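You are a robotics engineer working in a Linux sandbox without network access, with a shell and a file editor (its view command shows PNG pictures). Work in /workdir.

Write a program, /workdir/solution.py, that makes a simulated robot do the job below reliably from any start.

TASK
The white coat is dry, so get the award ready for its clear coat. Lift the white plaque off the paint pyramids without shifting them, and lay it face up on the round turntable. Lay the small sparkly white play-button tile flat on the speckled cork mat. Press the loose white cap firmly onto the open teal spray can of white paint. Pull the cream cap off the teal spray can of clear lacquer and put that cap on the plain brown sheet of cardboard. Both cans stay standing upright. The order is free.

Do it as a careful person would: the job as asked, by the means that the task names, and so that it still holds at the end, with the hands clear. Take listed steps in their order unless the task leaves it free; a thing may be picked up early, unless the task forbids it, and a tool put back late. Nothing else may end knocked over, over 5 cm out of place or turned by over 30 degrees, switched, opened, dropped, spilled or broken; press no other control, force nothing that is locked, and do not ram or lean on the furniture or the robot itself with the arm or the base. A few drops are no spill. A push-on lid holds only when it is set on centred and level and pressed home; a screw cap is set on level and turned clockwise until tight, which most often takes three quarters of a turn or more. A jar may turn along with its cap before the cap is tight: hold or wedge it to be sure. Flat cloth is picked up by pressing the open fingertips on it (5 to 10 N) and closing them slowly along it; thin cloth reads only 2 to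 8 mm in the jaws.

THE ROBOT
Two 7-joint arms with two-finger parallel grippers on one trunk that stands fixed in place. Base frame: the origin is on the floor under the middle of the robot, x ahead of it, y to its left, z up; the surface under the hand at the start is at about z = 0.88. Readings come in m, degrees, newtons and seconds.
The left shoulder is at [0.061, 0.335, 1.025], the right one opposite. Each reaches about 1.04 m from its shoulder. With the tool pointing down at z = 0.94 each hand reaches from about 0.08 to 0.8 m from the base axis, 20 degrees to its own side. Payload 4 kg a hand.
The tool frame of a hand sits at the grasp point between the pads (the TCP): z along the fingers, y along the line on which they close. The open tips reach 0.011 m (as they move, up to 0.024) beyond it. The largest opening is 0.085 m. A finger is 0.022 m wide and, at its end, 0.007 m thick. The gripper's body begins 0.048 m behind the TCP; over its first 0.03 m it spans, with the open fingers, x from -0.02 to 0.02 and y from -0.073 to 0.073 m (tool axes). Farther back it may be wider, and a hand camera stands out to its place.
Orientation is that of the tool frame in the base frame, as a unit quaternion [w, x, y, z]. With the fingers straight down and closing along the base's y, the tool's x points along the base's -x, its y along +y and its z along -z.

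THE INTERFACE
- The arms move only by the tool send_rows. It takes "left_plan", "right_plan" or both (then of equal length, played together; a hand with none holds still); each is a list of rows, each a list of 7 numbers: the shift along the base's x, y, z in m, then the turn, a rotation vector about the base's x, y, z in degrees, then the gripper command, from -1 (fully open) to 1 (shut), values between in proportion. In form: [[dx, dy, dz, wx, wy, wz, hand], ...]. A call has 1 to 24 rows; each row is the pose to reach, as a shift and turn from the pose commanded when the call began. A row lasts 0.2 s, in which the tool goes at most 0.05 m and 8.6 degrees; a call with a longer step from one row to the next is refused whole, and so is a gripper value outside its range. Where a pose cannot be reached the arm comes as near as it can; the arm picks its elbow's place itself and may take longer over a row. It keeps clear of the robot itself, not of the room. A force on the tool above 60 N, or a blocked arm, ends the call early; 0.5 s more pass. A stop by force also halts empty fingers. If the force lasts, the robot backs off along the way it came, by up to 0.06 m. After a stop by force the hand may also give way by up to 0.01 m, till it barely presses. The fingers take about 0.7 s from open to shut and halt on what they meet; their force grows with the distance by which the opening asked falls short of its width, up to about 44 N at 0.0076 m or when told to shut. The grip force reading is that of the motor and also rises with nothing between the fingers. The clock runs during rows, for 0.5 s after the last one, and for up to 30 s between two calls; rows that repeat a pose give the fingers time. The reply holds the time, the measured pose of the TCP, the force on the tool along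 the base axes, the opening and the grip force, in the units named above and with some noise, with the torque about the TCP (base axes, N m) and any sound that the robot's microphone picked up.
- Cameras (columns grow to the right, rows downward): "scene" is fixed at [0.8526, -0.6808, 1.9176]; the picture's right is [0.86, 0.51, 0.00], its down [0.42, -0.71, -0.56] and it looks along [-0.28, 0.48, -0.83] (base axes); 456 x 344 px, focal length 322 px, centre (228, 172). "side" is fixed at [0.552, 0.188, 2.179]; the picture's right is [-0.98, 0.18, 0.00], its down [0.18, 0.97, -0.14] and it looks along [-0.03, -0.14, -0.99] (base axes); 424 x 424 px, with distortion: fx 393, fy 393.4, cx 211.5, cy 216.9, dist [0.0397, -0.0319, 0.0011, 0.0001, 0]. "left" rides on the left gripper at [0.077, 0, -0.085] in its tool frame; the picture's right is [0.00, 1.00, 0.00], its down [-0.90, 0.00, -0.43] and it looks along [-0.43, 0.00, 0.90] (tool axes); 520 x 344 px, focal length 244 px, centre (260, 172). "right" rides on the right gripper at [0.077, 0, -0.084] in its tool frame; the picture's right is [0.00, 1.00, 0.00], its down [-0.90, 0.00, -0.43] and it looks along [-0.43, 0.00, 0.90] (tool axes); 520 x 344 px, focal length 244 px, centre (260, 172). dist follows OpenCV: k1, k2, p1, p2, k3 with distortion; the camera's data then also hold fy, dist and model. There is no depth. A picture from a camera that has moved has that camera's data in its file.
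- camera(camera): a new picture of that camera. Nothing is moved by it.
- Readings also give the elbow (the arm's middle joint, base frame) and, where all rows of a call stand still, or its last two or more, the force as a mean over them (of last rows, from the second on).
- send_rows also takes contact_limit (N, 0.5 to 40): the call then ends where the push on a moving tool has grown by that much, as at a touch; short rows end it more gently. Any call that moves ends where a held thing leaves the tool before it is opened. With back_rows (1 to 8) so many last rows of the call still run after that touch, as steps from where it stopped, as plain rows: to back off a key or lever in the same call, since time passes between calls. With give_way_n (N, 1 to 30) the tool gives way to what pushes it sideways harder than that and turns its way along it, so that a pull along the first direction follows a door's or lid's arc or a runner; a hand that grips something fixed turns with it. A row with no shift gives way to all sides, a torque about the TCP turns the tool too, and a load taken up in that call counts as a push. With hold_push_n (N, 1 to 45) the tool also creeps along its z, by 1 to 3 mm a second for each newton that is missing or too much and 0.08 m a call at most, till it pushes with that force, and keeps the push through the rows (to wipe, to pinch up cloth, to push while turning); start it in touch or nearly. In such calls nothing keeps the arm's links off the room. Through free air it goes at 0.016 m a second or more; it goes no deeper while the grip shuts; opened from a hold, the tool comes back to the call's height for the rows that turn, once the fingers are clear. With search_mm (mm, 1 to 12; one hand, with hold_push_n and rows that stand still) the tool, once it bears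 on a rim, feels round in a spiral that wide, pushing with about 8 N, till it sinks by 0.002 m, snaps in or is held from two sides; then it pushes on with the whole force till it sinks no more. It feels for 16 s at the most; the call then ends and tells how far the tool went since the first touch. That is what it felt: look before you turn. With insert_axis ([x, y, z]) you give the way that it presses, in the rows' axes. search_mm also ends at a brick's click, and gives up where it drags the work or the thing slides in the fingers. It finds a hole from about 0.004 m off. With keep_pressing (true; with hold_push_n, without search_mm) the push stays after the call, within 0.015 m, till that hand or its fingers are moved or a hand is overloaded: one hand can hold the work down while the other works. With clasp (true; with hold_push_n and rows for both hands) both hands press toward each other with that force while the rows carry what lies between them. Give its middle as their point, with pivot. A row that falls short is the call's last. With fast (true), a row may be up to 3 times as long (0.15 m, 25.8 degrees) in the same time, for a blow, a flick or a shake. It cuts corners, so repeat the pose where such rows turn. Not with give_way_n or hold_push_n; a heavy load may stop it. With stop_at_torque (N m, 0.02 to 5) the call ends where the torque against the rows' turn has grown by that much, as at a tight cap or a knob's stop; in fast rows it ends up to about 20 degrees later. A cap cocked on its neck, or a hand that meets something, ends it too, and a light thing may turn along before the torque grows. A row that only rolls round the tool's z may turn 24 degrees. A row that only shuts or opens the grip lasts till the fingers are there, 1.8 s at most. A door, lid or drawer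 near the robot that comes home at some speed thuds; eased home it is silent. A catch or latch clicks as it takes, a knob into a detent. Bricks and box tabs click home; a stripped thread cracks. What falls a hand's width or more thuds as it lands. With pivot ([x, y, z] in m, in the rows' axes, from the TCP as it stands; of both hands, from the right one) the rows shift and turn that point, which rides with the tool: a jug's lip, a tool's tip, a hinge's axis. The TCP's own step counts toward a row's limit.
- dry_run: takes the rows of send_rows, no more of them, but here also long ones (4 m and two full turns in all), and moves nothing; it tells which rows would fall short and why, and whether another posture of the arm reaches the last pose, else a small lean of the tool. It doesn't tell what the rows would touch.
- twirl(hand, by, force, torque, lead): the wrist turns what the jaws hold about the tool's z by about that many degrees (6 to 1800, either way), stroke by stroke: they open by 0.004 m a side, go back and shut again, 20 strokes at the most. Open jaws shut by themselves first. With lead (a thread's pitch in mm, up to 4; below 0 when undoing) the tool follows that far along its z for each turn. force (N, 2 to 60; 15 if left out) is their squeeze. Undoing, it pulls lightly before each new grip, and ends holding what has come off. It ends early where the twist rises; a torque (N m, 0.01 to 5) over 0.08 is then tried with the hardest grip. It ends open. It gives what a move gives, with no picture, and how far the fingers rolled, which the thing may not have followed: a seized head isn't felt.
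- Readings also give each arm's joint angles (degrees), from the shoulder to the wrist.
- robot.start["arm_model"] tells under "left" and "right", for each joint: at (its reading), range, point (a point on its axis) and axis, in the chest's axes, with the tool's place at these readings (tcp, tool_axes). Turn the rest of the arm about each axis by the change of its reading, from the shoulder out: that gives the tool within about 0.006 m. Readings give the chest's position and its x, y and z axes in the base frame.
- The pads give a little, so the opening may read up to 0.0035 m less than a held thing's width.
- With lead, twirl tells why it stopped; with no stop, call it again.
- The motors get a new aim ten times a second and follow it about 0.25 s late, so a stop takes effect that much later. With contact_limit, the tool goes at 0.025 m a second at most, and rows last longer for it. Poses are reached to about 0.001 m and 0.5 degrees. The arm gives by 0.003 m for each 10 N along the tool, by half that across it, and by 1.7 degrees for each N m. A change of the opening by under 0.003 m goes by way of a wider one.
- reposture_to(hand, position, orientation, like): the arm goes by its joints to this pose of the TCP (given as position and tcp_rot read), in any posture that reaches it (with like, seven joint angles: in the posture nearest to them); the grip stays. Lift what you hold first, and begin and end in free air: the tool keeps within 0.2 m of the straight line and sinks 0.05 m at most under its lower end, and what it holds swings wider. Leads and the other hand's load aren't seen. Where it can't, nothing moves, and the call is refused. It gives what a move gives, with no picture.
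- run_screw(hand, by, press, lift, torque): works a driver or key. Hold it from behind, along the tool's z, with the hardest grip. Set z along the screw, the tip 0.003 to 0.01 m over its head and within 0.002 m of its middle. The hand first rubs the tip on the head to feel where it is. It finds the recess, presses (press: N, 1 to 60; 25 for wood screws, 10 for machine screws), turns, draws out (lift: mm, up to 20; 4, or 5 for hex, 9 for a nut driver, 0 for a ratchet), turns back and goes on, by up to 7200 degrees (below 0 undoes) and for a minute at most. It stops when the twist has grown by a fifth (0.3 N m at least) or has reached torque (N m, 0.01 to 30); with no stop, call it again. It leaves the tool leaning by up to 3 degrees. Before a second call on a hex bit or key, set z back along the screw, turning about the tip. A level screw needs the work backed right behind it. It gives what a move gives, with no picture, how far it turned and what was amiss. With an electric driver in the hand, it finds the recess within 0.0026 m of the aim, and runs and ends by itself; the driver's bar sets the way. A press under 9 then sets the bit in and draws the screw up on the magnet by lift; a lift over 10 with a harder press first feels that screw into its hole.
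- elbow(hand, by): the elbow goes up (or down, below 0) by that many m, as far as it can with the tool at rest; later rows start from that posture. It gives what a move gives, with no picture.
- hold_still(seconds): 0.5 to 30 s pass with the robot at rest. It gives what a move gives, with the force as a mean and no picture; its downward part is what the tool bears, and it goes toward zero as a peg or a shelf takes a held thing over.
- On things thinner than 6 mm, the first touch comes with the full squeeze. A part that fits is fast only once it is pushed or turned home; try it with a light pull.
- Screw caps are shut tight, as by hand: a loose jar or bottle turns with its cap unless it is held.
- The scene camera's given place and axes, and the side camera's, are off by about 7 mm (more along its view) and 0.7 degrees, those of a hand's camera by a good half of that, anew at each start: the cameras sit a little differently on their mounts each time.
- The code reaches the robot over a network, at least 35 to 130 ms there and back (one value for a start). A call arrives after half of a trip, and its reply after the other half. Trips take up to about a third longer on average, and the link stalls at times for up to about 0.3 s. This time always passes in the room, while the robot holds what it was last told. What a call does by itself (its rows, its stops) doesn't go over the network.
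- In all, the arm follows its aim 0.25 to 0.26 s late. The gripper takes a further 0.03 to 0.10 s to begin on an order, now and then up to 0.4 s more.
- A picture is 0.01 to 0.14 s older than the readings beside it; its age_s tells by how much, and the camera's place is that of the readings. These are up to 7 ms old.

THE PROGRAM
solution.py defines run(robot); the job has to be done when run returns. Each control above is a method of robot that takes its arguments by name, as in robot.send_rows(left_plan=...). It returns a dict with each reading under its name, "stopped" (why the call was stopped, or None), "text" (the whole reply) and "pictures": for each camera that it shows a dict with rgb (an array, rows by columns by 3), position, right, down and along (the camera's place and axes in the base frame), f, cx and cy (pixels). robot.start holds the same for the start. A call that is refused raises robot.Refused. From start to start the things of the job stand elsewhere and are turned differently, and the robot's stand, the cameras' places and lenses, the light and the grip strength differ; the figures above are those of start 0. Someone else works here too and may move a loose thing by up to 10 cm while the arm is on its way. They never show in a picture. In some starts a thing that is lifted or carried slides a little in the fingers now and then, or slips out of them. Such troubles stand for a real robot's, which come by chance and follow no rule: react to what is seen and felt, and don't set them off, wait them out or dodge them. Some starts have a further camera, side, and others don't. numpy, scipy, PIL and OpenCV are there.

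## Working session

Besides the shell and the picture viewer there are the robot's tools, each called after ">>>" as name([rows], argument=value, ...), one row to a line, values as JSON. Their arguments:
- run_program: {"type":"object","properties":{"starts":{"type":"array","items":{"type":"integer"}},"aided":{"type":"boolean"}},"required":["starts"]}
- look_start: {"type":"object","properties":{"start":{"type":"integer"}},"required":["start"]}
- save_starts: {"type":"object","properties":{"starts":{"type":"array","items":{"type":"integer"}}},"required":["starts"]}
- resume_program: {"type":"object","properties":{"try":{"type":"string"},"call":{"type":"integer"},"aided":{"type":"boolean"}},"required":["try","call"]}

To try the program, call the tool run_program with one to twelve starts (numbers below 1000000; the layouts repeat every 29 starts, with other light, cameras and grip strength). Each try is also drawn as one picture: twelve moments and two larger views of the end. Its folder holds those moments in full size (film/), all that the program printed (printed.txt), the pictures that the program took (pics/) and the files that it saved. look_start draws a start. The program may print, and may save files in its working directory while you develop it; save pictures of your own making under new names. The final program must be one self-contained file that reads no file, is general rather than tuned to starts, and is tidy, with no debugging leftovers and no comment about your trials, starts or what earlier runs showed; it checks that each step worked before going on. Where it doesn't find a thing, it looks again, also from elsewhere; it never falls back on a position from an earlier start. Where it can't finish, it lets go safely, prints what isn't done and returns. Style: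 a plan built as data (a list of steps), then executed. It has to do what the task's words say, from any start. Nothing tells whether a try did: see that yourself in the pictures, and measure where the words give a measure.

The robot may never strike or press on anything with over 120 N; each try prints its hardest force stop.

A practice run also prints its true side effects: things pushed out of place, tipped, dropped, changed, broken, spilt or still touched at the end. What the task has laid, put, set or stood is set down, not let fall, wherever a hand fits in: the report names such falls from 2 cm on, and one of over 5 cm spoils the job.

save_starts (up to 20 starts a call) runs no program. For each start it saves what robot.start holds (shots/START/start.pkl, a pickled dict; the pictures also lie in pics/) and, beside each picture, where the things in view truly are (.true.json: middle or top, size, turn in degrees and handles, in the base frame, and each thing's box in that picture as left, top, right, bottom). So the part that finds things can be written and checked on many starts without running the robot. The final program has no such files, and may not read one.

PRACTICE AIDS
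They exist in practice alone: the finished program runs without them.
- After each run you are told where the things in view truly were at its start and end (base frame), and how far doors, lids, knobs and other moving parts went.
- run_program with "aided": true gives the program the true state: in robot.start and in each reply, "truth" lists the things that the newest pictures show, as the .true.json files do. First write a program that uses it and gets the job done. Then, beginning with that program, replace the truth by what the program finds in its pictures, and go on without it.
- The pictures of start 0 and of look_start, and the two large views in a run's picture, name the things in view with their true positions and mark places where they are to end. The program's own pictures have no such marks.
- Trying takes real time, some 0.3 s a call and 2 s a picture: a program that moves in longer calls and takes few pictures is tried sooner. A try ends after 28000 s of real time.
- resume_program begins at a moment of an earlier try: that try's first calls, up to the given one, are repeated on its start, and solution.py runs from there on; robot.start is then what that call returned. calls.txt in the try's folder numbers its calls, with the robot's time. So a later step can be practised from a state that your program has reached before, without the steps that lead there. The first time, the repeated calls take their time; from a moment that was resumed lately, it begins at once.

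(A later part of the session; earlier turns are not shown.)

```bash
cd /workdir/dev; cat p4_job.py; cat p9_log.py
```

```text
# ------------------------------------------------------------------- the job

@dataclass
class Grasp:
    """A way to take a thing: `place` gives the tool pose for the thing as it lies."""
    place: callable
    width: float
    cost: float
    opening: float = OPEN


@dataclass
class Load:
    """A held thing, with its foot and axes in the tool frame."""
    thing: Thing
    foot: np.ndarray
    rot: np.ndarray
    width: float

    def carried_to(self, at, rot):
        return replace(self.thing, foot=at + rot @ self.foot, rot=rot @ self.rot)


class Job:
    CRUISE = TABLE + 0.255
    HOVER = 0.10

    def __init__(self, robot):
        self.link = Link(robot)
        self.arms = {name: Arm(self.link, name) for name in ("left", "right")}
        self.things = the_things()
        self.fixtures = []
        self.eyes = Eyes(self.link, self.arms, self.things)

    # Finding a way.

    def clearance(self, arm, pose, apart_from=(), opening=OPEN):
        """The least gap between the arm at a pose, with its load, and all else."""
        balls = arm.balls(pose, opening)
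        if arm.load:
            balls = np.vstack([balls, arm.load.carried_to(pose.at, pose.rot).balls()])
            apart_from = (*apart_from, arm.load.thing)
        gaps = [1.0]
        for thing in (*self.things.values(), *self.fixtures):
            in_the_way = thing.foot is not None and thing.top > TABLE + 0.012
            if in_the_way and not any(thing is other for other in apart_from):
                gaps.append(np.min(thing.distance(balls[:, :3]) - balls[:, 3]))
        for other in self.arms.values():
            if other is not arm:
                others = other.balls_now()
                apart = np.linalg.norm(balls[:, None, :3] - others[None, :, :3], axis=2)
                gaps.append(np.min(apart - balls[:, None, 3] - others[None, :, 3]) + 0.01)
        return float(min(gaps))

    def strain(self, arm, poses, apart_from=(), opening=OPEN):
        """A cost for working at these poses: low in easy reach and with room around."""
        slack = min(arm.slack(pose) for pose in poses)
        if slack < 0:
            return np.inf
        gap = min(self.clearance(arm, pose, apart_from, opening) for pose in poses)
        if gap < 0.004:
            return np.inf
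        askew = max(abs(pose.heading - arm.outward(pose.at)) for pose in poses)
        return 25 * max(0.04 - slack, 0) + 60 * max(0.035 - gap, 0) + (askew / 110) ** 2

    def routes(self, arm, goal, low):
        """Ways to a pose, best first: low ones for a load, else over all that stands."""
        start = arm.pose
        across = np.cross(UP, level(bearing(goal.at - start.at)))
        lowest = max(start.at[2], goal.at[2])
        heights = [max(lowest, self.CRUISE) + more for more in (0, 0.04, 0.08)]
        if low:
            heights = [z for z in lowest + np.array([0, 0.02, 0.05]) if z < heights[0]] + heights
        if length((goal.at - start.at)[:2]) < 0.04 and abs(goal.heading - start.heading) < 15:
            yield [goal]
        for z, bend, back in product(heights, (0, 0.06, -0.06, 0.12, -0.12, 0.18, -0.18), (0, 0.1)):
            out = start.backed(back)
            up, down = arm.drawn_in(out.at_height(max(z, out.at[2]))), arm.drawn_in(goal.at_height(z))
            yield [out, up, arm.drawn_in(up.toward(down, 0.5).shifted(bend * across)), down, goal]

    def route(self, arm, goal, then=(), low=False):
        """A clear way to a pose from which the arm can go on through `then`, or None."""
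        opening = arm.opening
        ends = [(pose.at, self.clearance(arm, pose, opening=opening)) for pose in (arm.pose, goal)]

        def clear(pose):
            needed = min([0.03] + [gap - 0.003 + 0.1 * length(pose.at - at) for at, gap in ends])
            return arm.slack(pose) > -0.006 and self.clearance(arm, pose, opening=opening) > needed

        asked = 0
        for way in self.routes(arm, goal, low):
            if all(map(clear, steps_along([arm.pose, *way], 0.025, 10))):
                if arm.can_follow([*way, *then]):
                    return way
                asked += 1
                if asked == 2:
                    break
        return None

    def travel(self, arm, options, low=False):
        """Go to the first pose of the cheapest option (cost, poses, tag) that has a way."""
        options = sorted((option for option in options if np.isfinite(option[0])),
                         key=lambda option: option[0])
        for _, poses, tag in options[:4] + options[4:60:4]:
            way = self.route(arm, poses[0], poses[1:], low)
            if way:
                arm.go(*way, step=0.03 if arm.load else 0.048, angle=6.0 if arm.load else 8.0)
                return tag
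        raise Trouble(f"the {arm.name} hand finds no way to where it is needed")

    def park(self, arm):
        """Take the hand up to its own side, clear of the work."""
        rest = Pose(np.array([0.3, 0.6 * arm.side, TABLE + 0.33]), 45.0 * arm.side, 15.0)
        if length(arm.pose.at - rest.at) > 0.01:
            self.travel(arm, [(0, [rest], None)])

    # Looking.

    def survey(self):
        for (x, y, heading, tilt) in ((0.42, 0.25, -95, 8), (0.42, 0.2, -10, 22),
                                      (0.52, 0.24, -5, 42), (0.47, 0.46, 30, 25)):
            for arm in self.arms.values():
                arm.go(Pose(np.array([x, y * arm.side, TABLE + (0.32 if tilt < 10 else 0.37)]),
                            float(heading * arm.side), float(tilt)))
                self.eyes.take(arm)
        self.eyes.find_all()
        plaque = self.things["plaque"]
        self.fixtures.append(Thing("pyramids", (0.08, 0.065), 0.02, PYRAMID_HEIGHT,
                                   plaque.foot - UP * PYRAMID_HEIGHT, plaque.rot))

    def look(self, arm, thing):
        """Look at a thing from where the hand is; gives how far it lies from where it was."""
        before = thing.point(*thing.half)
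        if not self.eyes.look(arm, thing):
            self.search(arm, thing)
            return np.inf
        return length(thing.point(*thing.half) - before)

    def search(self, arm, thing):
        if not self.eyes.search(arm, thing):
            raise Trouble(f"the {thing.name} is not to be found")

    # Taking and setting down.

    def take(self, arm, thing, grasps, apart_from=()):
        """Close the hand on a thing, looking again at each stage of the way in."""
        apart_from = (thing, *apart_from)
        for _ in range(5):
            options = []
            for grasp in grasps():
                pose = grasp.place()
                poses = [pose.backed(self.HOVER), pose]
                if pose.tilt > 55:
                    poses.insert(0, arm.drawn_in(replace(poses[0].at_height(self.CRUISE), tilt=50.0)))
                cost = grasp.cost + self.strain(arm, poses, apart_from, grasp.opening)
                options.append((cost, poses, (grasp, pose.tilt > 55)))
            grasp, from_the_side = self.travel(arm, options)
            arm.asked_opening = grasp.opening
            if self.look(arm, thing) > 0.02:
                continue
            if from_the_side:
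                arm.go(grasp.place().backed(self.HOVER))
                if self.look(arm, thing) > 0.02:
                    continue
            arm.go(grasp.place().backed(0.06))
            if self.look(arm, thing) < 0.008 and self.close_on(arm, thing, grasp):
                return
            arm.go(arm.pose.backed(0.05))
        raise Trouble(f"the {arm.name} hand gets no hold of the {thing.name}")

    def close_on(self, arm, thing, grasp):
        pose = grasp.place()
        arm.go(pose.backed(0.045))
        touched, _ = arm.feel(pose, 5.0, step=0.005)
        if not touched or length(arm.position - pose.at) < 0.004:
            arm.trim(pose)
            self.eyes.take(arm, thing)
            arm.set_opening(min(grasp.width + 0.004, arm.opening))
            arm.set_opening(0.0)
            if abs(arm.opening - grasp.width) < 0.005:
                arm.load = Load(thing, arm.rot.T @ (thing.foot - arm.position),
                                arm.rot.T @ thing.rot, arm.opening)
                return True
            arm.set_opening(grasp.opening)
        arm.go(pose.backed(0.06), step=0.02)
        return False

    def check_load(self, arm):
        """Make sure that the load is still held, and see how it sits in the fingers."""
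        load = arm.load
        if abs(arm.opening - load.width) > 0.006:
            raise Trouble(f"the {load.thing.name} has slipped from the fingers")
        self.follow_load(arm)
        if self.eyes.look_in_hand(arm, load.thing):
            load.foot = arm.rot.T @ (load.thing.foot - arm.position)
            load.rot = arm.rot.T @ load.thing.rot

    @staticmethod
    def follow_load(arm):
        carried = arm.load.carried_to(arm.position, arm.rot)
        arm.load.thing.foot, arm.load.thing.rot = carried.foot, carried.rot

    @staticmethod
    def holding_at(arm, foot, heading):
        """The pose with that heading that puts the load's foot at a point."""
        pose = Pose(np.zeros(3), heading, arm.pose.tilt)
        return pose.shifted(foot - pose.rot @ arm.load.foot)

    def carry(self, arm, target, spots, above, headings, apart_from=()):
        """Carry the load to `above` over one of the spots (cost, function giving the point)."""
        for _ in range(4):
            options = []
            for (cost, spot), heading in product(spots, headings):
                pose = self.holding_at(arm, spot(), heading)
                poses = [pose.raised(above), pose]
                cost += self.strain(arm, poses, (target, *apart_from))
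                options.append((cost + abs(heading - arm.pose.heading) / 70, poses, spot))
            spot = self.travel(arm, options, low=True)
            self.check_load(arm)
            if self.look(arm, target) < 0.02:
                return spot
        raise Trouble(f"the {arm.load.thing.name} cannot be brought to the {target.name}")

    def set_down(self, arm, foot):
        """Lower the load till it rests with its foot at about that point, and let go."""
        pose = self.holding_at(arm, foot, arm.pose.heading)
        arm.go(pose.raised(0.012), step=0.02)
        touched, _ = arm.feel(pose.raised(-0.012), 5.0, step=0.002)
        if not touched:
            raise Trouble(f"the {arm.load.thing.name} finds nothing to rest on")
        self.let_go(arm)

    def let_go(self, arm):
        """Open the fingers, and draw the hand back from what it held."""
        self.follow_load(arm)
        width, arm.load = arm.load.width, None
        arm.set_opening(min(width + 0.022, OPEN))
        arm.go(arm.pose.backed(0.04), step=0.015)
        arm.asked_opening = OPEN
        arm.go(arm.drawn_in(arm.pose.backed(self.HOVER - 0.04)))

    def headings(self, arm, point, spread=120, step=15):
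        return [arm.outward(point) + off for off in range(-spread, spread + 1, step)]

    # Grasps.

    def plaque_grasps(self, arm, plaque):
        """One finger goes into the window, the other outside the bar beside it."""
        width = plaque.half[1] - WINDOW_HALF[1]
        bars = [(0.0, plaque.half[0] - width / 2, 0.0, 90)]
        bars += [(1.5, WINDOW_MIDDLE, side * (plaque.half[1] - width / 2), 0) for side in (-1, 1)]

        def place(x, y, facing, tilt):
            depth = tip_reach(width) * np.cos(np.radians(tilt)) + 0.011 * np.sin(np.radians(tilt))
            at = plaque.point(x, y, depth + 0.002)
            pose = Pose(at, arm.outward(at) + wrap(plaque.yaw + facing - arm.outward(at)), tilt)
            return pose.shifted(-0.012 * np.sin(np.radians(tilt)) * level(pose.heading))

        return [Grasp(lambda way=(x, y, facing + flip, tilt): place(*way), width,
                      cost + tilt / 30, opening=width + 0.024)
                for (cost, x, y, facing), flip, tilt in product(bars, (0, 180), (0, 8, 16, 24))]

    def tile_grasps(self, arm, tile):
        width = 2 * tile.half[1]

        def place(flip):
            at = tile.point(z=tip_reach(width) + 0.0008)
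            return Pose(at, arm.outward(at) + wrap(tile.yaw + flip - arm.outward(at)), 0.0)

        return [Grasp(lambda flip=flip: place(flip), width, 0.0) for flip in (0, 180)]

    def round_grasps(self, arm, thing, height, tilts, width):
        """Across a cap or a can, from any side; `tilts` holds pairs of cost and tilt."""
        return [Grasp(lambda way=(heading, tilt): Pose(thing.point(z=height), *way), width, cost)
                for (cost, tilt), heading in product(tilts, self.headings(arm, thing.foot))]

    def take_can(self, arm, can):
        tilts = [(0.0, 78.0), (0.3, 72.0), (0.3, 84.0)]
        self.take(arm, can, lambda: self.round_grasps(arm, can, 0.088, tilts, 2 * can.radius))

    # The steps.

    def lay(self, arm, thing, target, spots, lift, headings):
        """Lift the load straight up, set it down on the target, and see that it lies there."""
        arm.go(arm.pose.raised(lift), step=0.008)
        self.check_load(arm)
        spots = [(cost, lambda x=x, y=y: target.point(x, y, target.height)) for cost, x, y in spots]
        spot = self.carry(arm, target, spots, 0.03, headings, self.fixtures)
        self.set_down(arm, spot())
        self.look(arm, thing)

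    def lay_plaque(self, hand, thing, target):
        arm, plaque, turntable = self.arms[hand], self.things[thing], self.things[target]
        self.take(arm, plaque, lambda: self.plaque_grasps(arm, plaque), (turntable, *self.fixtures))
        headings = [arm.pose.heading + off for off in range(-60, 61, 15)]
        self.lay(arm, plaque, turntable, [(0, 0, 0)], 0.025, headings)

    def lay_tile(self, hand, thing, target):
        arm, tile, mat = self.arms[hand], self.things[thing], self.things[target]
        self.take(arm, tile, lambda: self.tile_grasps(arm, tile))
        spots = [(20 * np.hypot(x, y), x, y) for x, y in product((-0.03, 0, 0.03), repeat=2)]
        self.lay(arm, tile, mat, spots, 0.03, self.headings(arm, mat.foot, 90, 30))

    def press_cap_on(self, hand, thing, target):
        arm, cap, can = self.arms[hand], self.things[thing], self.things[target]
        grip, above = 0.036, 0.06

        def tilts():
            for tilt in (8.0, 16.0, 24.0, 32.0, 40.0, 48.0):
                over = Pose(can.point(z=CAN_RIM + above + grip), arm.outward(can.foot), tilt)
                if arm.slack(over) > 0:
                    yield tilt / 40 + 25 * max(0.06 - arm.slack(over), 0), tilt

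        self.take(arm, cap, lambda: self.round_grasps(arm, cap, grip, list(tilts()), 2 * cap.radius))
        arm.go(arm.pose.raised(0.03), step=0.01)
        self.check_load(arm)
        headings = self.headings(arm, can.foot, 45)
        self.carry(arm, can, [(0, lambda: can.point(z=CAN_RIM) - 0.06 * level(arm.outward(can.foot)))],
                   above, headings)
        seat = self.holding_at(arm, can.point(z=CAN_RIM), arm.pose.heading)
        arm.go(seat.raised(above), step=0.02)
        self.check_load(arm)
        seat = self.holding_at(arm, can.point(z=CAN_RIM), arm.pose.heading)
        arm.trim(seat.raised(0.03))
        arm.go(seat.raised(0.012), step=0.006)
        _, sounds = arm.feel(seat.raised(-0.022), 22.0, step=0.002)
        if "snap" not in sounds:
            raise Trouble("the cap does not snap on")
        can.capped = True
        self.let_go(arm)
        self.look(arm, can)

    def shift_can(self, arm, can, foot):
        """Carry a can, just clear of the table, to another place, turned as it was."""
        self.take_can(arm, can)
        arm.go(arm.pose.raised(0.008), step=0.004)
        self.check_load(arm)
        arm.go(self.holding_at(arm, foot + UP * 0.008, arm.pose.heading), step=0.015)
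        self.check_load(arm)
        self.set_down(arm, foot)
        self.look(arm, can)

    def pull_cap_off(self, hand, thing, source, target):
        arm, cap = self.arms[hand], self.things[thing]
        can, sheet = self.things[source], self.things[target]
        holder = next(other for other in self.arms.values() if other is not arm)
        home = None
        beyond = length((can.foot - holder.shoulder)[:2]) - 1.005
        if beyond > 0:
            home = can.foot.copy()
            self.shift_can(arm, can, home - (beyond + 0.02) * level(holder.outward(home)))
        self.park(arm)
        self.take_can(holder, can)
        cap.foot = can.point(z=CAN_RIM)
        tilts = [(abs(tilt - 30) / 30, float(tilt)) for tilt in (14, 22, 30, 38, 46)]
        self.take(arm, cap, lambda: self.round_grasps(arm, cap, 0.033, tilts, 2 * cap.radius), (can,))
        arm.go(arm.pose.raised(0.024), step=0.003)
        arm.go(arm.drawn_in(arm.pose.raised(0.045)), step=0.012)
        can.capped = False
        self.check_load(arm)
        self.let_go(holder)
        self.park(holder)
        spots = [(20 * np.hypot(x, y), x, y) for x, y in product((-0.03, 0, 0.03), repeat=2)]
        self.lay(arm, cap, sheet, spots, 0.0, self.headings(arm, sheet.foot))
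        if home is not None:
            self.shift_can(arm, can, home)


PLAN = [
    {"do": Job.lay_plaque, "hand": "right", "thing": "plaque", "target": "turntable"},
    {"do": Job.press_cap_on, "hand": "left", "thing": "white cap", "target": "white can"},
    {"do": Job.lay_tile, "hand": "left", "thing": "tile", "target": "mat"},
    {"do": Job.pull_cap_off, "hand": "right", "thing": "cream cap", "source": "lacquer can",
     "target": "cardboard"},
]


def run(robot):
    job = Job(robot)
    job.survey()
    for step in PLAN:
        arguments = {key: value for key, value in step.items() if key != "do"}
        try:
            step["do"](job, **arguments)
        except Trouble as trouble:
            print("trouble:", step["thing"], trouble)
            arm = job.arms[step["hand"]]
            job.eyes.take(arm)
            job.link.call("hold_still", seconds=1.0)
            job.eyes.take(arm)
            for arm in job.arms.values():
                arm.load = None
                arm.set_opening(OPEN)
                arm.go(arm.drawn_in(arm.pose.backed(0.08)))
                job.park(arm)
        job.park(job.arms[step["hand"]])

# ---- development logging
import pickle, sys, traceback, time
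_LOG=[]; _TXT=open('trace.txt','w')
_call=Link.call
def _logged(self,control,**a):
    who=[]; f=sys._getframe(1)
    while f and len(who)<6:
        if f.f_code.co_name not in('send','run','_run','<genexpr>','<lambda>','<listcomp>') and f.f_code.co_filename==_logged.__code__.co_filename: who.append(f.f_code.co_name)
        f=f.f_back
    who='<'.join(who)
    r=_call(self,control,**a); R=self.readings
    if control=='camera':
        p=dict(r['pictures'][a['camera']]); p['png']=cv2.imencode('.png',p.pop('rgb')[...,::-1])[1]
        _LOG.append(dict(cam=a['camera'],pic=p,truth=r.get('truth'),read={k:v for k,v in R.items() if k not in('pictures','truth','text')},who=who,tag=getattr(self,'tag',None)))
        mv=''
        for t in r.get('truth') or []:
            k=t['name']+('W' if t['name']=='spray can cap' and t['centre'][1]>-0.05 else '')
            if 'centre' in t and 'size' in t and k!='paint pyramid':
                old=_POS.get(k); _POS[k]=t['centre']
                if old and length(np.subtract(old,t['centre']))>0.0015: mv+=f" [{k} {old}->{t['centre']} yaw {t['yaw']} tilt {t['tilt']}]"
        print(f"#{len(_LOG)-1} camera {a['camera']} {who} {getattr(self,'tag',None)}{mv}",file=_TXT)
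    elif control=='dry_run':
        if 'short' in r['text']: print('   dry',who,r['text'][:200],file=_TXT)
    else:
        for h in ('left','right'):
            if f'{h}_plan' in a or a.get('hand')==h or control=='hold_still':
                n=len(a.get(f'{h}_plan',[]))
                print(f"{R['time']:6.1f} {h[0].upper()} {who} n{n} p{R[h+'_position']} F{R[h+'_force']} T{R[h+'_wrist_torque']} op{R[h+'_opening']} J{[int(j) for j in R[h+'_joint angles']]} {r.get('heard') or ''} {(r['stopped'] or '')[:150]}",file=_TXT)
    _TXT.flush()
    return r
_POS={}
Link.call=_logged
_run=run
def run(robot):
    for c,p in robot.start['pictures'].items():
        p=dict(p); p['png']=cv2.imencode('.png',p.pop('rgb')[...,::-1])[1]
        _LOG.append(dict(cam=c,pic=p,truth=robot.start.get('truth'),read={k:v for k,v in robot.start.items() if k not in('pictures','truth','text')},who='start',tag=None))
    try: _run(robot)
    except Exception:
        traceback.print_exc(file=_TXT); print(traceback.format_exc()[-400:])
    finally:
        _TXT.close(); pickle.dump(_LOG,open('log.pkl','wb'))
```

```bash
cd /workdir/dev; for f in harness.py logs.py common.py t2.py t3.py s3.py t5.py p3_truth.py; do echo "### $f"; cat $f; done; ls; ls ../runs
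```

```text
### harness.py
for f in('p0_head.py','p1_arm.py','p2_things.py','p3_eyes.py'): exec(compile(open('/workdir/dev/'+f).read(),f,'exec'))
from logs import *
np.set_printoptions(precision=4,suppress=True,linewidth=200)
NAMES={'painted plaque':'plaque','turntable plate':'turntable','opal play button':'tile','cork mat':'mat','white paint spray can':'white can','lacquer spray can':'lacquer can','cardboard scrap':'cardboard'}
class FakeLink:
    def __init__(s,read): s.readings=read
def truth_of(e,prev=None):
    """name -> Thing at its true pose"""
    T=the_things(); out={}
    for t in e['truth'] or []:
        n=NAMES.get(t['name'])
        if t['name']=='spray can cap':
            if t['centre'][1]<-0.85: continue
            n='white cap' if t['centre'][1]>-0.09 else 'cream cap'
        if n is None: continue
        if n in out and 'centre' not in t: continue
        th=replace(T[n]); c=np.array(t.get('centre',t.get('top')),float)
        if n=='turntable': c[2]=TABLE
        elif 'foot_top_z' in t: c[2]-=t['size'][2]/2
        else: c[2]=TABLE
        if abs(c[2]-TABLE)<0.0016: c[2]=TABLE
        th.foot=c; th.rot=turn(UP*(t.get('yaw',0)+(90 if n=='plaque' else 0))); th.tilt=t.get('tilt',0)
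        out[n]=th
    return out
def make_view(e,cams,blockers=()):
    link=FakeLink(e['read']); arms={n:Arm(link,n) for n in('left','right')}
    arm=arms[e['cam']]; other=arms['left' if e['cam']=='right' else 'right']
    v=View(e['pic'],cams[e['cam']],arm,other,blockers if isinstance(blockers,list) else list(blockers)); v.rgb=e['pic']['rgb']; v.cam=e['cam']; v.arm=arm
    return v
def draw(v,things,scale=2):
    im=cv2.resize(v.rgb,None,fx=scale,fy=scale,interpolation=cv2.INTER_CUBIC)
    for th in things:
        p,_=th.outline(v.eye); sh=v.shows(p,th.name)
        for q,s in zip(v.pixels(p)*scale,sh):
            if abs(q).max()<5000: cv2.circle(im,(int(q[0]),int(q[1])),1,(255,0,0) if s else (0,0,255),-1)
    return im
### logs.py
import pickle,numpy as np,cv2,glob
def loadlog(run):
    L=pickle.load(open(glob.glob(f'/workdir/runs/{run}/log.pkl')[0],'rb'))
    for e in L:
        p=e['pic']; p['rgb']=cv2.imdecode(p['png'],1)[...,::-1].copy()
        for k in('position','right','down','along'): p[k]=np.array(p[k],float)
    return L
def sheet(ims,cols,out='/workdir/dev/m.png',scale=1.0,labels=None):
    ims=[cv2.resize(np.ascontiguousarray(i[...,::-1]),None,fx=scale,fy=scale,interpolation=cv2.INTER_AREA if scale<1 else cv2.INTER_CUBIC) for i in ims]
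    H=max(i.shape[0] for i in ims); W=max(i.shape[1] for i in ims); rows=(len(ims)+cols-1)//cols
    m=np.zeros((rows*H,cols*W,3),np.uint8)
    for k,i in enumerate(ims):
        if labels: cv2.putText(i,str(labels[k]),(5,16),0,0.5,(0,255,255),1,cv2.LINE_AA)
        m[k//cols*H:k//cols*H+i.shape[0],k%cols*W:k%cols*W+i.shape[1]]=i
    cv2.imwrite(out,m)
if __name__=='__main__':
    import sys
    L=loadlog(sys.argv[1]); idx=eval(sys.argv[2])
    sheet([L[i]['pic']['rgb'] for i in idx],int(sys.argv[3]),scale=float(sys.argv[4]) if len(sys.argv)>4 else 1.0,labels=[f"{i} {L[i]['cam']} {L[i]['tag']}" for i in idx])
import os
def allruns(pat='00[789]*'):
    return sorted(os.path.basename(os.path.dirname(f)) for f in glob.glob(f'/workdir/runs/{pat}/log.pkl'))
### common.py
import json,pickle,numpy as np,glob,os
def load(n):
    s=pickle.load(open(f'/workdir/shots/{n}/start.pkl','rb'))
    T={}
    for f in sorted(glob.glob(f'/workdir/shots/{n}/pics/*.true.json')):
        for t in json.load(open(f))['things']:
            k=t['name']
            if k=='paint pyramid':
                T.setdefault(k,{})[tuple(t['centre'])]=t
            else: T[k]=t
    return s,T
import cv2
def loadpic(f):
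    c=json.load(open(f[:-4]+'.json')); c={k:(np.array(v) if isinstance(v,list) else v) for k,v in c.items()}
    c['rgb']=cv2.imread(f)[...,::-1].copy(); return c
def proj(c,P):
    d=np.asarray(P,float)-c['position']; z=d@c['along']; x=d@c['right']/z; y=d@c['down']/z
    if c.get('dist') is not None:
        k1,k2,p1,p2,k3=c['dist']; r2=x*x+y*y; k=1+r2*(k1+r2*(k2+r2*k3))
        x,y=x*k+2*p1*x*y+p2*(r2+2*x*x),y*k+p1*(r2+2*y*y)+2*p2*x*y
    return np.stack([c['f']*x+c['cx'],c.get('fy',c['f'])*y+c['cy']],-1)
def ortho(c,x0,x1,y0,y1,z,res=0.0005):
    X,Y=np.meshgrid(np.arange(x0,x1,res),np.arange(y0,y1,res),indexing='ij')
    uv=proj(c,np.stack([X,Y,np.full_like(X,z)],-1)).astype(np.float32)
    return cv2.remap(c['rgb'],uv[...,0]-0.5,uv[...,1]-0.5,cv2.INTER_CUBIC)
### t2.py
exec(open('harness.py').read())
import sys,time
cv2.setNumThreads(1)
CAL=pickle.load(open('cal.pkl','rb'))
for r in allruns()[int(sys.argv[1])::int(sys.argv[2])]:
    L=loadlog(r); T={}; es=[e for e in L if e['cam'] in('left','right') and e['tag'] is None and('survey' in e['who'] or e['who']=='start')]
    for e in L[:12]: T.update(truth_of(e))
    cams={h:Camera() for h in('left','right')}; B=[]; t0=time.time()
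    views=[make_view(e,cams,B) for e in es]
    lit=[calibrate_on_pads([v for v in views if v.cam==h]) for h in cams]; t1=time.time()
    ch=Chart(views,(0.15,-0.9),(0.95,0.8)); F=[]
    for n,th in the_things().items():
        if n=='cream cap': continue
        th.foot=np.array([0,0,TABLE+(PYRAMID_HEIGHT if n=='plaque' else 0)])
        G=[settle(g,views,sliding(g,0.003)) for g in ch.guesses(th,4)]
        b=max(G,key=lambda g:np.prod(rating(g,views)[:2])); F.append(b)
        if b.height>0.015: B.append(b)
    t2=time.time(); adjust([f for f in F if f.name!='cardboard'],views,lit)
    print(r,'t %.1f %.1f %.1f'%(t1-t0,t2-t1,time.time()-t2),*[(h,((cams[h].mount-CAL[r][h])*[1e3,1e3,1e3,1,1,1]).round(2).tolist(),cams[h].cast[:2].round(2).tolist()) for h in cams])
    print('   ',' | '.join('%s %.1f,%.1f %.0f e%.2f c%.2f'%(f.name[:7],*((f.foot-T[f.name].foot)[:2]*1000),wrap(f.yaw-T[f.name].yaw,90) if not f.radius else 0,*rating(f,views)[:2]) for f in F),flush=True)
    pickle.dump({h:(c.mount,c.cast) for h,c in cams.items()},open(f'cal_{r}.pkl','wb'))
### t3.py
exec(open('harness.py').read())
import sys,time
cv2.setNumThreads(1)
rng=np.random.default_rng(1)
for r in allruns()[int(sys.argv[1])::int(sys.argv[2])]:
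    L=loadlog(r); cams={h:Camera(*c) for h,c in pickle.load(open(f'cal_{r}.pkl','rb')).items()}
    for i,e in enumerate(L):
        n=e['tag']
        if n is None or e['cam'] not in cams or not e['who'].startswith('take<look<look'): continue
        T=truth_of(e)
        if n not in T or T[n].tilt>2: continue
        for c,k,col in(('white can','white cap',WHITE),('lacquer can','cream cap',CREAM)):
            if c in T:
                on=k in T and length(T[k].foot-T[c].point(z=CAN_RIM))<0.004
                t=can(c,col,on or (c=='lacquer can' and k not in T)); t.place_like(T[c]); T[c]=t
                if on and n!=k: del T[k]
        B=[t for t in T.values() if t.height>0.004 and t.name!='mat' and not(n=='cream cap' and t.name=='lacquer can')]
        v=make_view(e,cams,B); th=T[n]; t0=time.time()
        a=settle(th.moved(np.r_[rng.normal(size=2)*0.0015,0,0,0,rng.normal()*0.7]),[v],sliding(th,0.003)); t1=time.time()
        c=th.middle[:2]+0.07*level(rng.uniform(0,360))[:2]; ch=Chart([v],c-0.13,c+0.13)
        G=[settle(g,[v],sliding(g,0.003)) for g in ch.guesses(th,4)]
        R=[(rating(g,[v]),length(g.foot-th.foot)*1000) for g in G]
        good=max([x for x in R if x[1]<6],default=(0,0)); bad=max([x for x in R if x[1]>=6],default=(0,0))
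        print(r[4:],i,n.replace(' ','_'),e['who'].split('<')[3],'%.1f %.2f %.2f %.2f good %.2f %.1f bad %.2f %.0f t %.1f %.1f'%(length(a.foot-th.foot)*1000,rating(a,[v]),edge_rating(a,[v]),colour_rating(a,[v]),*good,*bad,t1-t0,time.time()-t1),flush=True)
### s3.py
import numpy as np,collections
D=collections.defaultdict(list)
for l in open('o.txt'):
    w=l.split()
    try: D[w[2],w[3]].append([float(w[k]) for k in(4,5,6,7,9,10,12,13,15,16)]+[w[0]+':'+w[1]])
    except Exception: print(l.rstrip())
for k,v in sorted(D.items()):
    a=np.array([x[:-1] for x in v]); print('%-24s n%2d err med %.1f max %.1f | rate min %.2f med %.2f (e %.2f c %.2f) | chart min %.2f | bad max %.2f med %.2f | t %.1f'%(' '.join(k),len(a),np.median(a[:,0]),a[:,0].max(),a[:,1].min(),np.median(a[:,1]),a[:,2].min(),a[:,3].min(),a[:,4].min(),a[:,6].max(),np.median(a[:,6]),a[:,9].mean()),v[a[:,1].argmin()][-1],v[a[:,6].argmax()][-1])
### t5.py
exec(open('harness.py').read())
import sys,time
cv2.setNumThreads(1)
rng=np.random.default_rng(1)
for r in allruns()[int(sys.argv[1])::int(sys.argv[2])]:
    L=loadlog(r); cams={h:Camera(*c) for h,c in pickle.load(open(f'cal_{r}.pkl','rb')).items()}
    for i,e in enumerate(L):
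        n=e['tag']
        if n is None or 'look_in_hand' not in e['who']: continue
        T=truth_of(e)
        if n not in T: continue
        v=make_view(e,cams,[]); th=T[n]; F=slipping(v.arm); t0=time.time(); out=[]
        R=v.arm.rot
        for slide in(0,1):
            st=np.r_[R@([rng.normal()*0.001,0,rng.normal()*0.001]),0,0,0]
            if slide: a=rng.uniform(0,6.28); st=np.r_[R@[0.007*np.cos(a),0,0.007*np.sin(a)],R[:,1]*12*rng.choice([-1,1])]
            g=th.moved(st)
            for _ in range(2): g=settle(g,[v],F)
            d=(g.middle-th.middle)@R*1000; out.append('d %4.1f %4.1f %4.1f lean %4.1f r %.2f'%(*d,g.lean,rating(g,[v])))
        print(n.replace(' ','_'),r[4:],i,'true tilt',th.tilt,'|',' | '.join(out),'t%.1f'%(time.time()-t0),flush=True)
### p3_truth.py

NAMES={'painted plaque':'plaque','turntable plate':'turntable','opal play button':'tile','cork mat':'mat','white paint spray can':'white can','lacquer spray can':'lacquer can','cardboard scrap':'cardboard'}
class Eyes:
    def __init__(s,link,arms,things):
        s.link,s.arms,s.things=link,arms,things; s.seen=[]; s.seen.append(link.robot.start['truth'])
    def take(s,arm,thing=None):
        s.link.tag=thing.name if thing else None
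        o=s.link.call('camera',camera=arm.name); s.seen.append(o['truth']); return o['truth']
    def apply(s,truth,thing):
        best=None
        for t in truth:
            if NAMES.get(t['name'])==thing.name: best=t if (best is None or 'centre' in t) else best
            elif t['name']=='spray can cap' and thing.name.endswith('cap') and (t['centre'][1]>-0.05)==(thing.name=='white cap'): best=t
        if best is None: return False
        c=np.array(best.get('centre',best.get('top')),float)
        if thing.name=='turntable': c[2]=TABLE
        elif 'foot_top_z' in best: c[2]-=best['size'][2]/2
        else: c[2]=TABLE
        if abs(c[2]-TABLE)<0.0016: c[2]=TABLE
        thing.foot=c; thing.rot=turn(UP*(best.get('yaw',0)+(90 if thing.name=='plaque' else 0)))
        return True
    def find_all(s):
        for truth in s.seen:
            for th in s.things.values():
                if th.name!='cream cap': s.apply(truth,th)
    def look(s,arm,thing):
        return s.apply(s.take(arm,thing),thing) or s.search(arm,thing)
    def search(s,arm,thing):
        s.link.tag=None
        return any(s.apply(s.link.call('camera',camera=c)['truth'],thing) for c in ('side','scene')) or True
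    def look_in_hand(s,arm,thing):
        return s.apply(s.take(arm,thing),thing)
all.txt
cal.pkl
cal_007_start0.pkl
cal_007_start12.pkl
cal_007_start7.pkl
cal_007_start9.pkl
cal_008_start14.pkl
cal_008_start15.pkl
cal_008_start17.pkl
cal_008_start23.pkl
cal_008_start26.pkl
cal_008_start28.pkl
cal_008_start3.pkl
cal_008_start36.pkl
cal_008_start41.pkl
cal_008_start8.pkl
common.py
e1.py
e2.py
e3.py
e4.py
fingers.pkl
harness.py
lib0.py
logs.py
m.png
m1.py
m2.png
m2.py
m3.py
m4.py
m5.py
m6.py
m7.py
m8.py
m9.py
m_scene_0.png
m_scene_12.png
m_scene_24.png
mont.py
o.txt
o1.txt
o2.txt
old_p1_arm.py
old_p2_things.py
old_p4_job.py
p0_head.py
p1_arm.py
p2_things.py
p3_eyes.py
p3_truth.py
p4_job.py
p9_log.py
s3.py
t1.py
t2.py
t3.py
t4.py
t5.py
003_start0
004_start0
005_start1
005_start5
006_start12
006_start2
006_start3
006_start9
007_start0
007_start12
007_start7
007_start9
008_start14
008_start15
008_start17
008_start23
008_start26
008_start28
008_start3
008_start36
008_start41
008_start8
```

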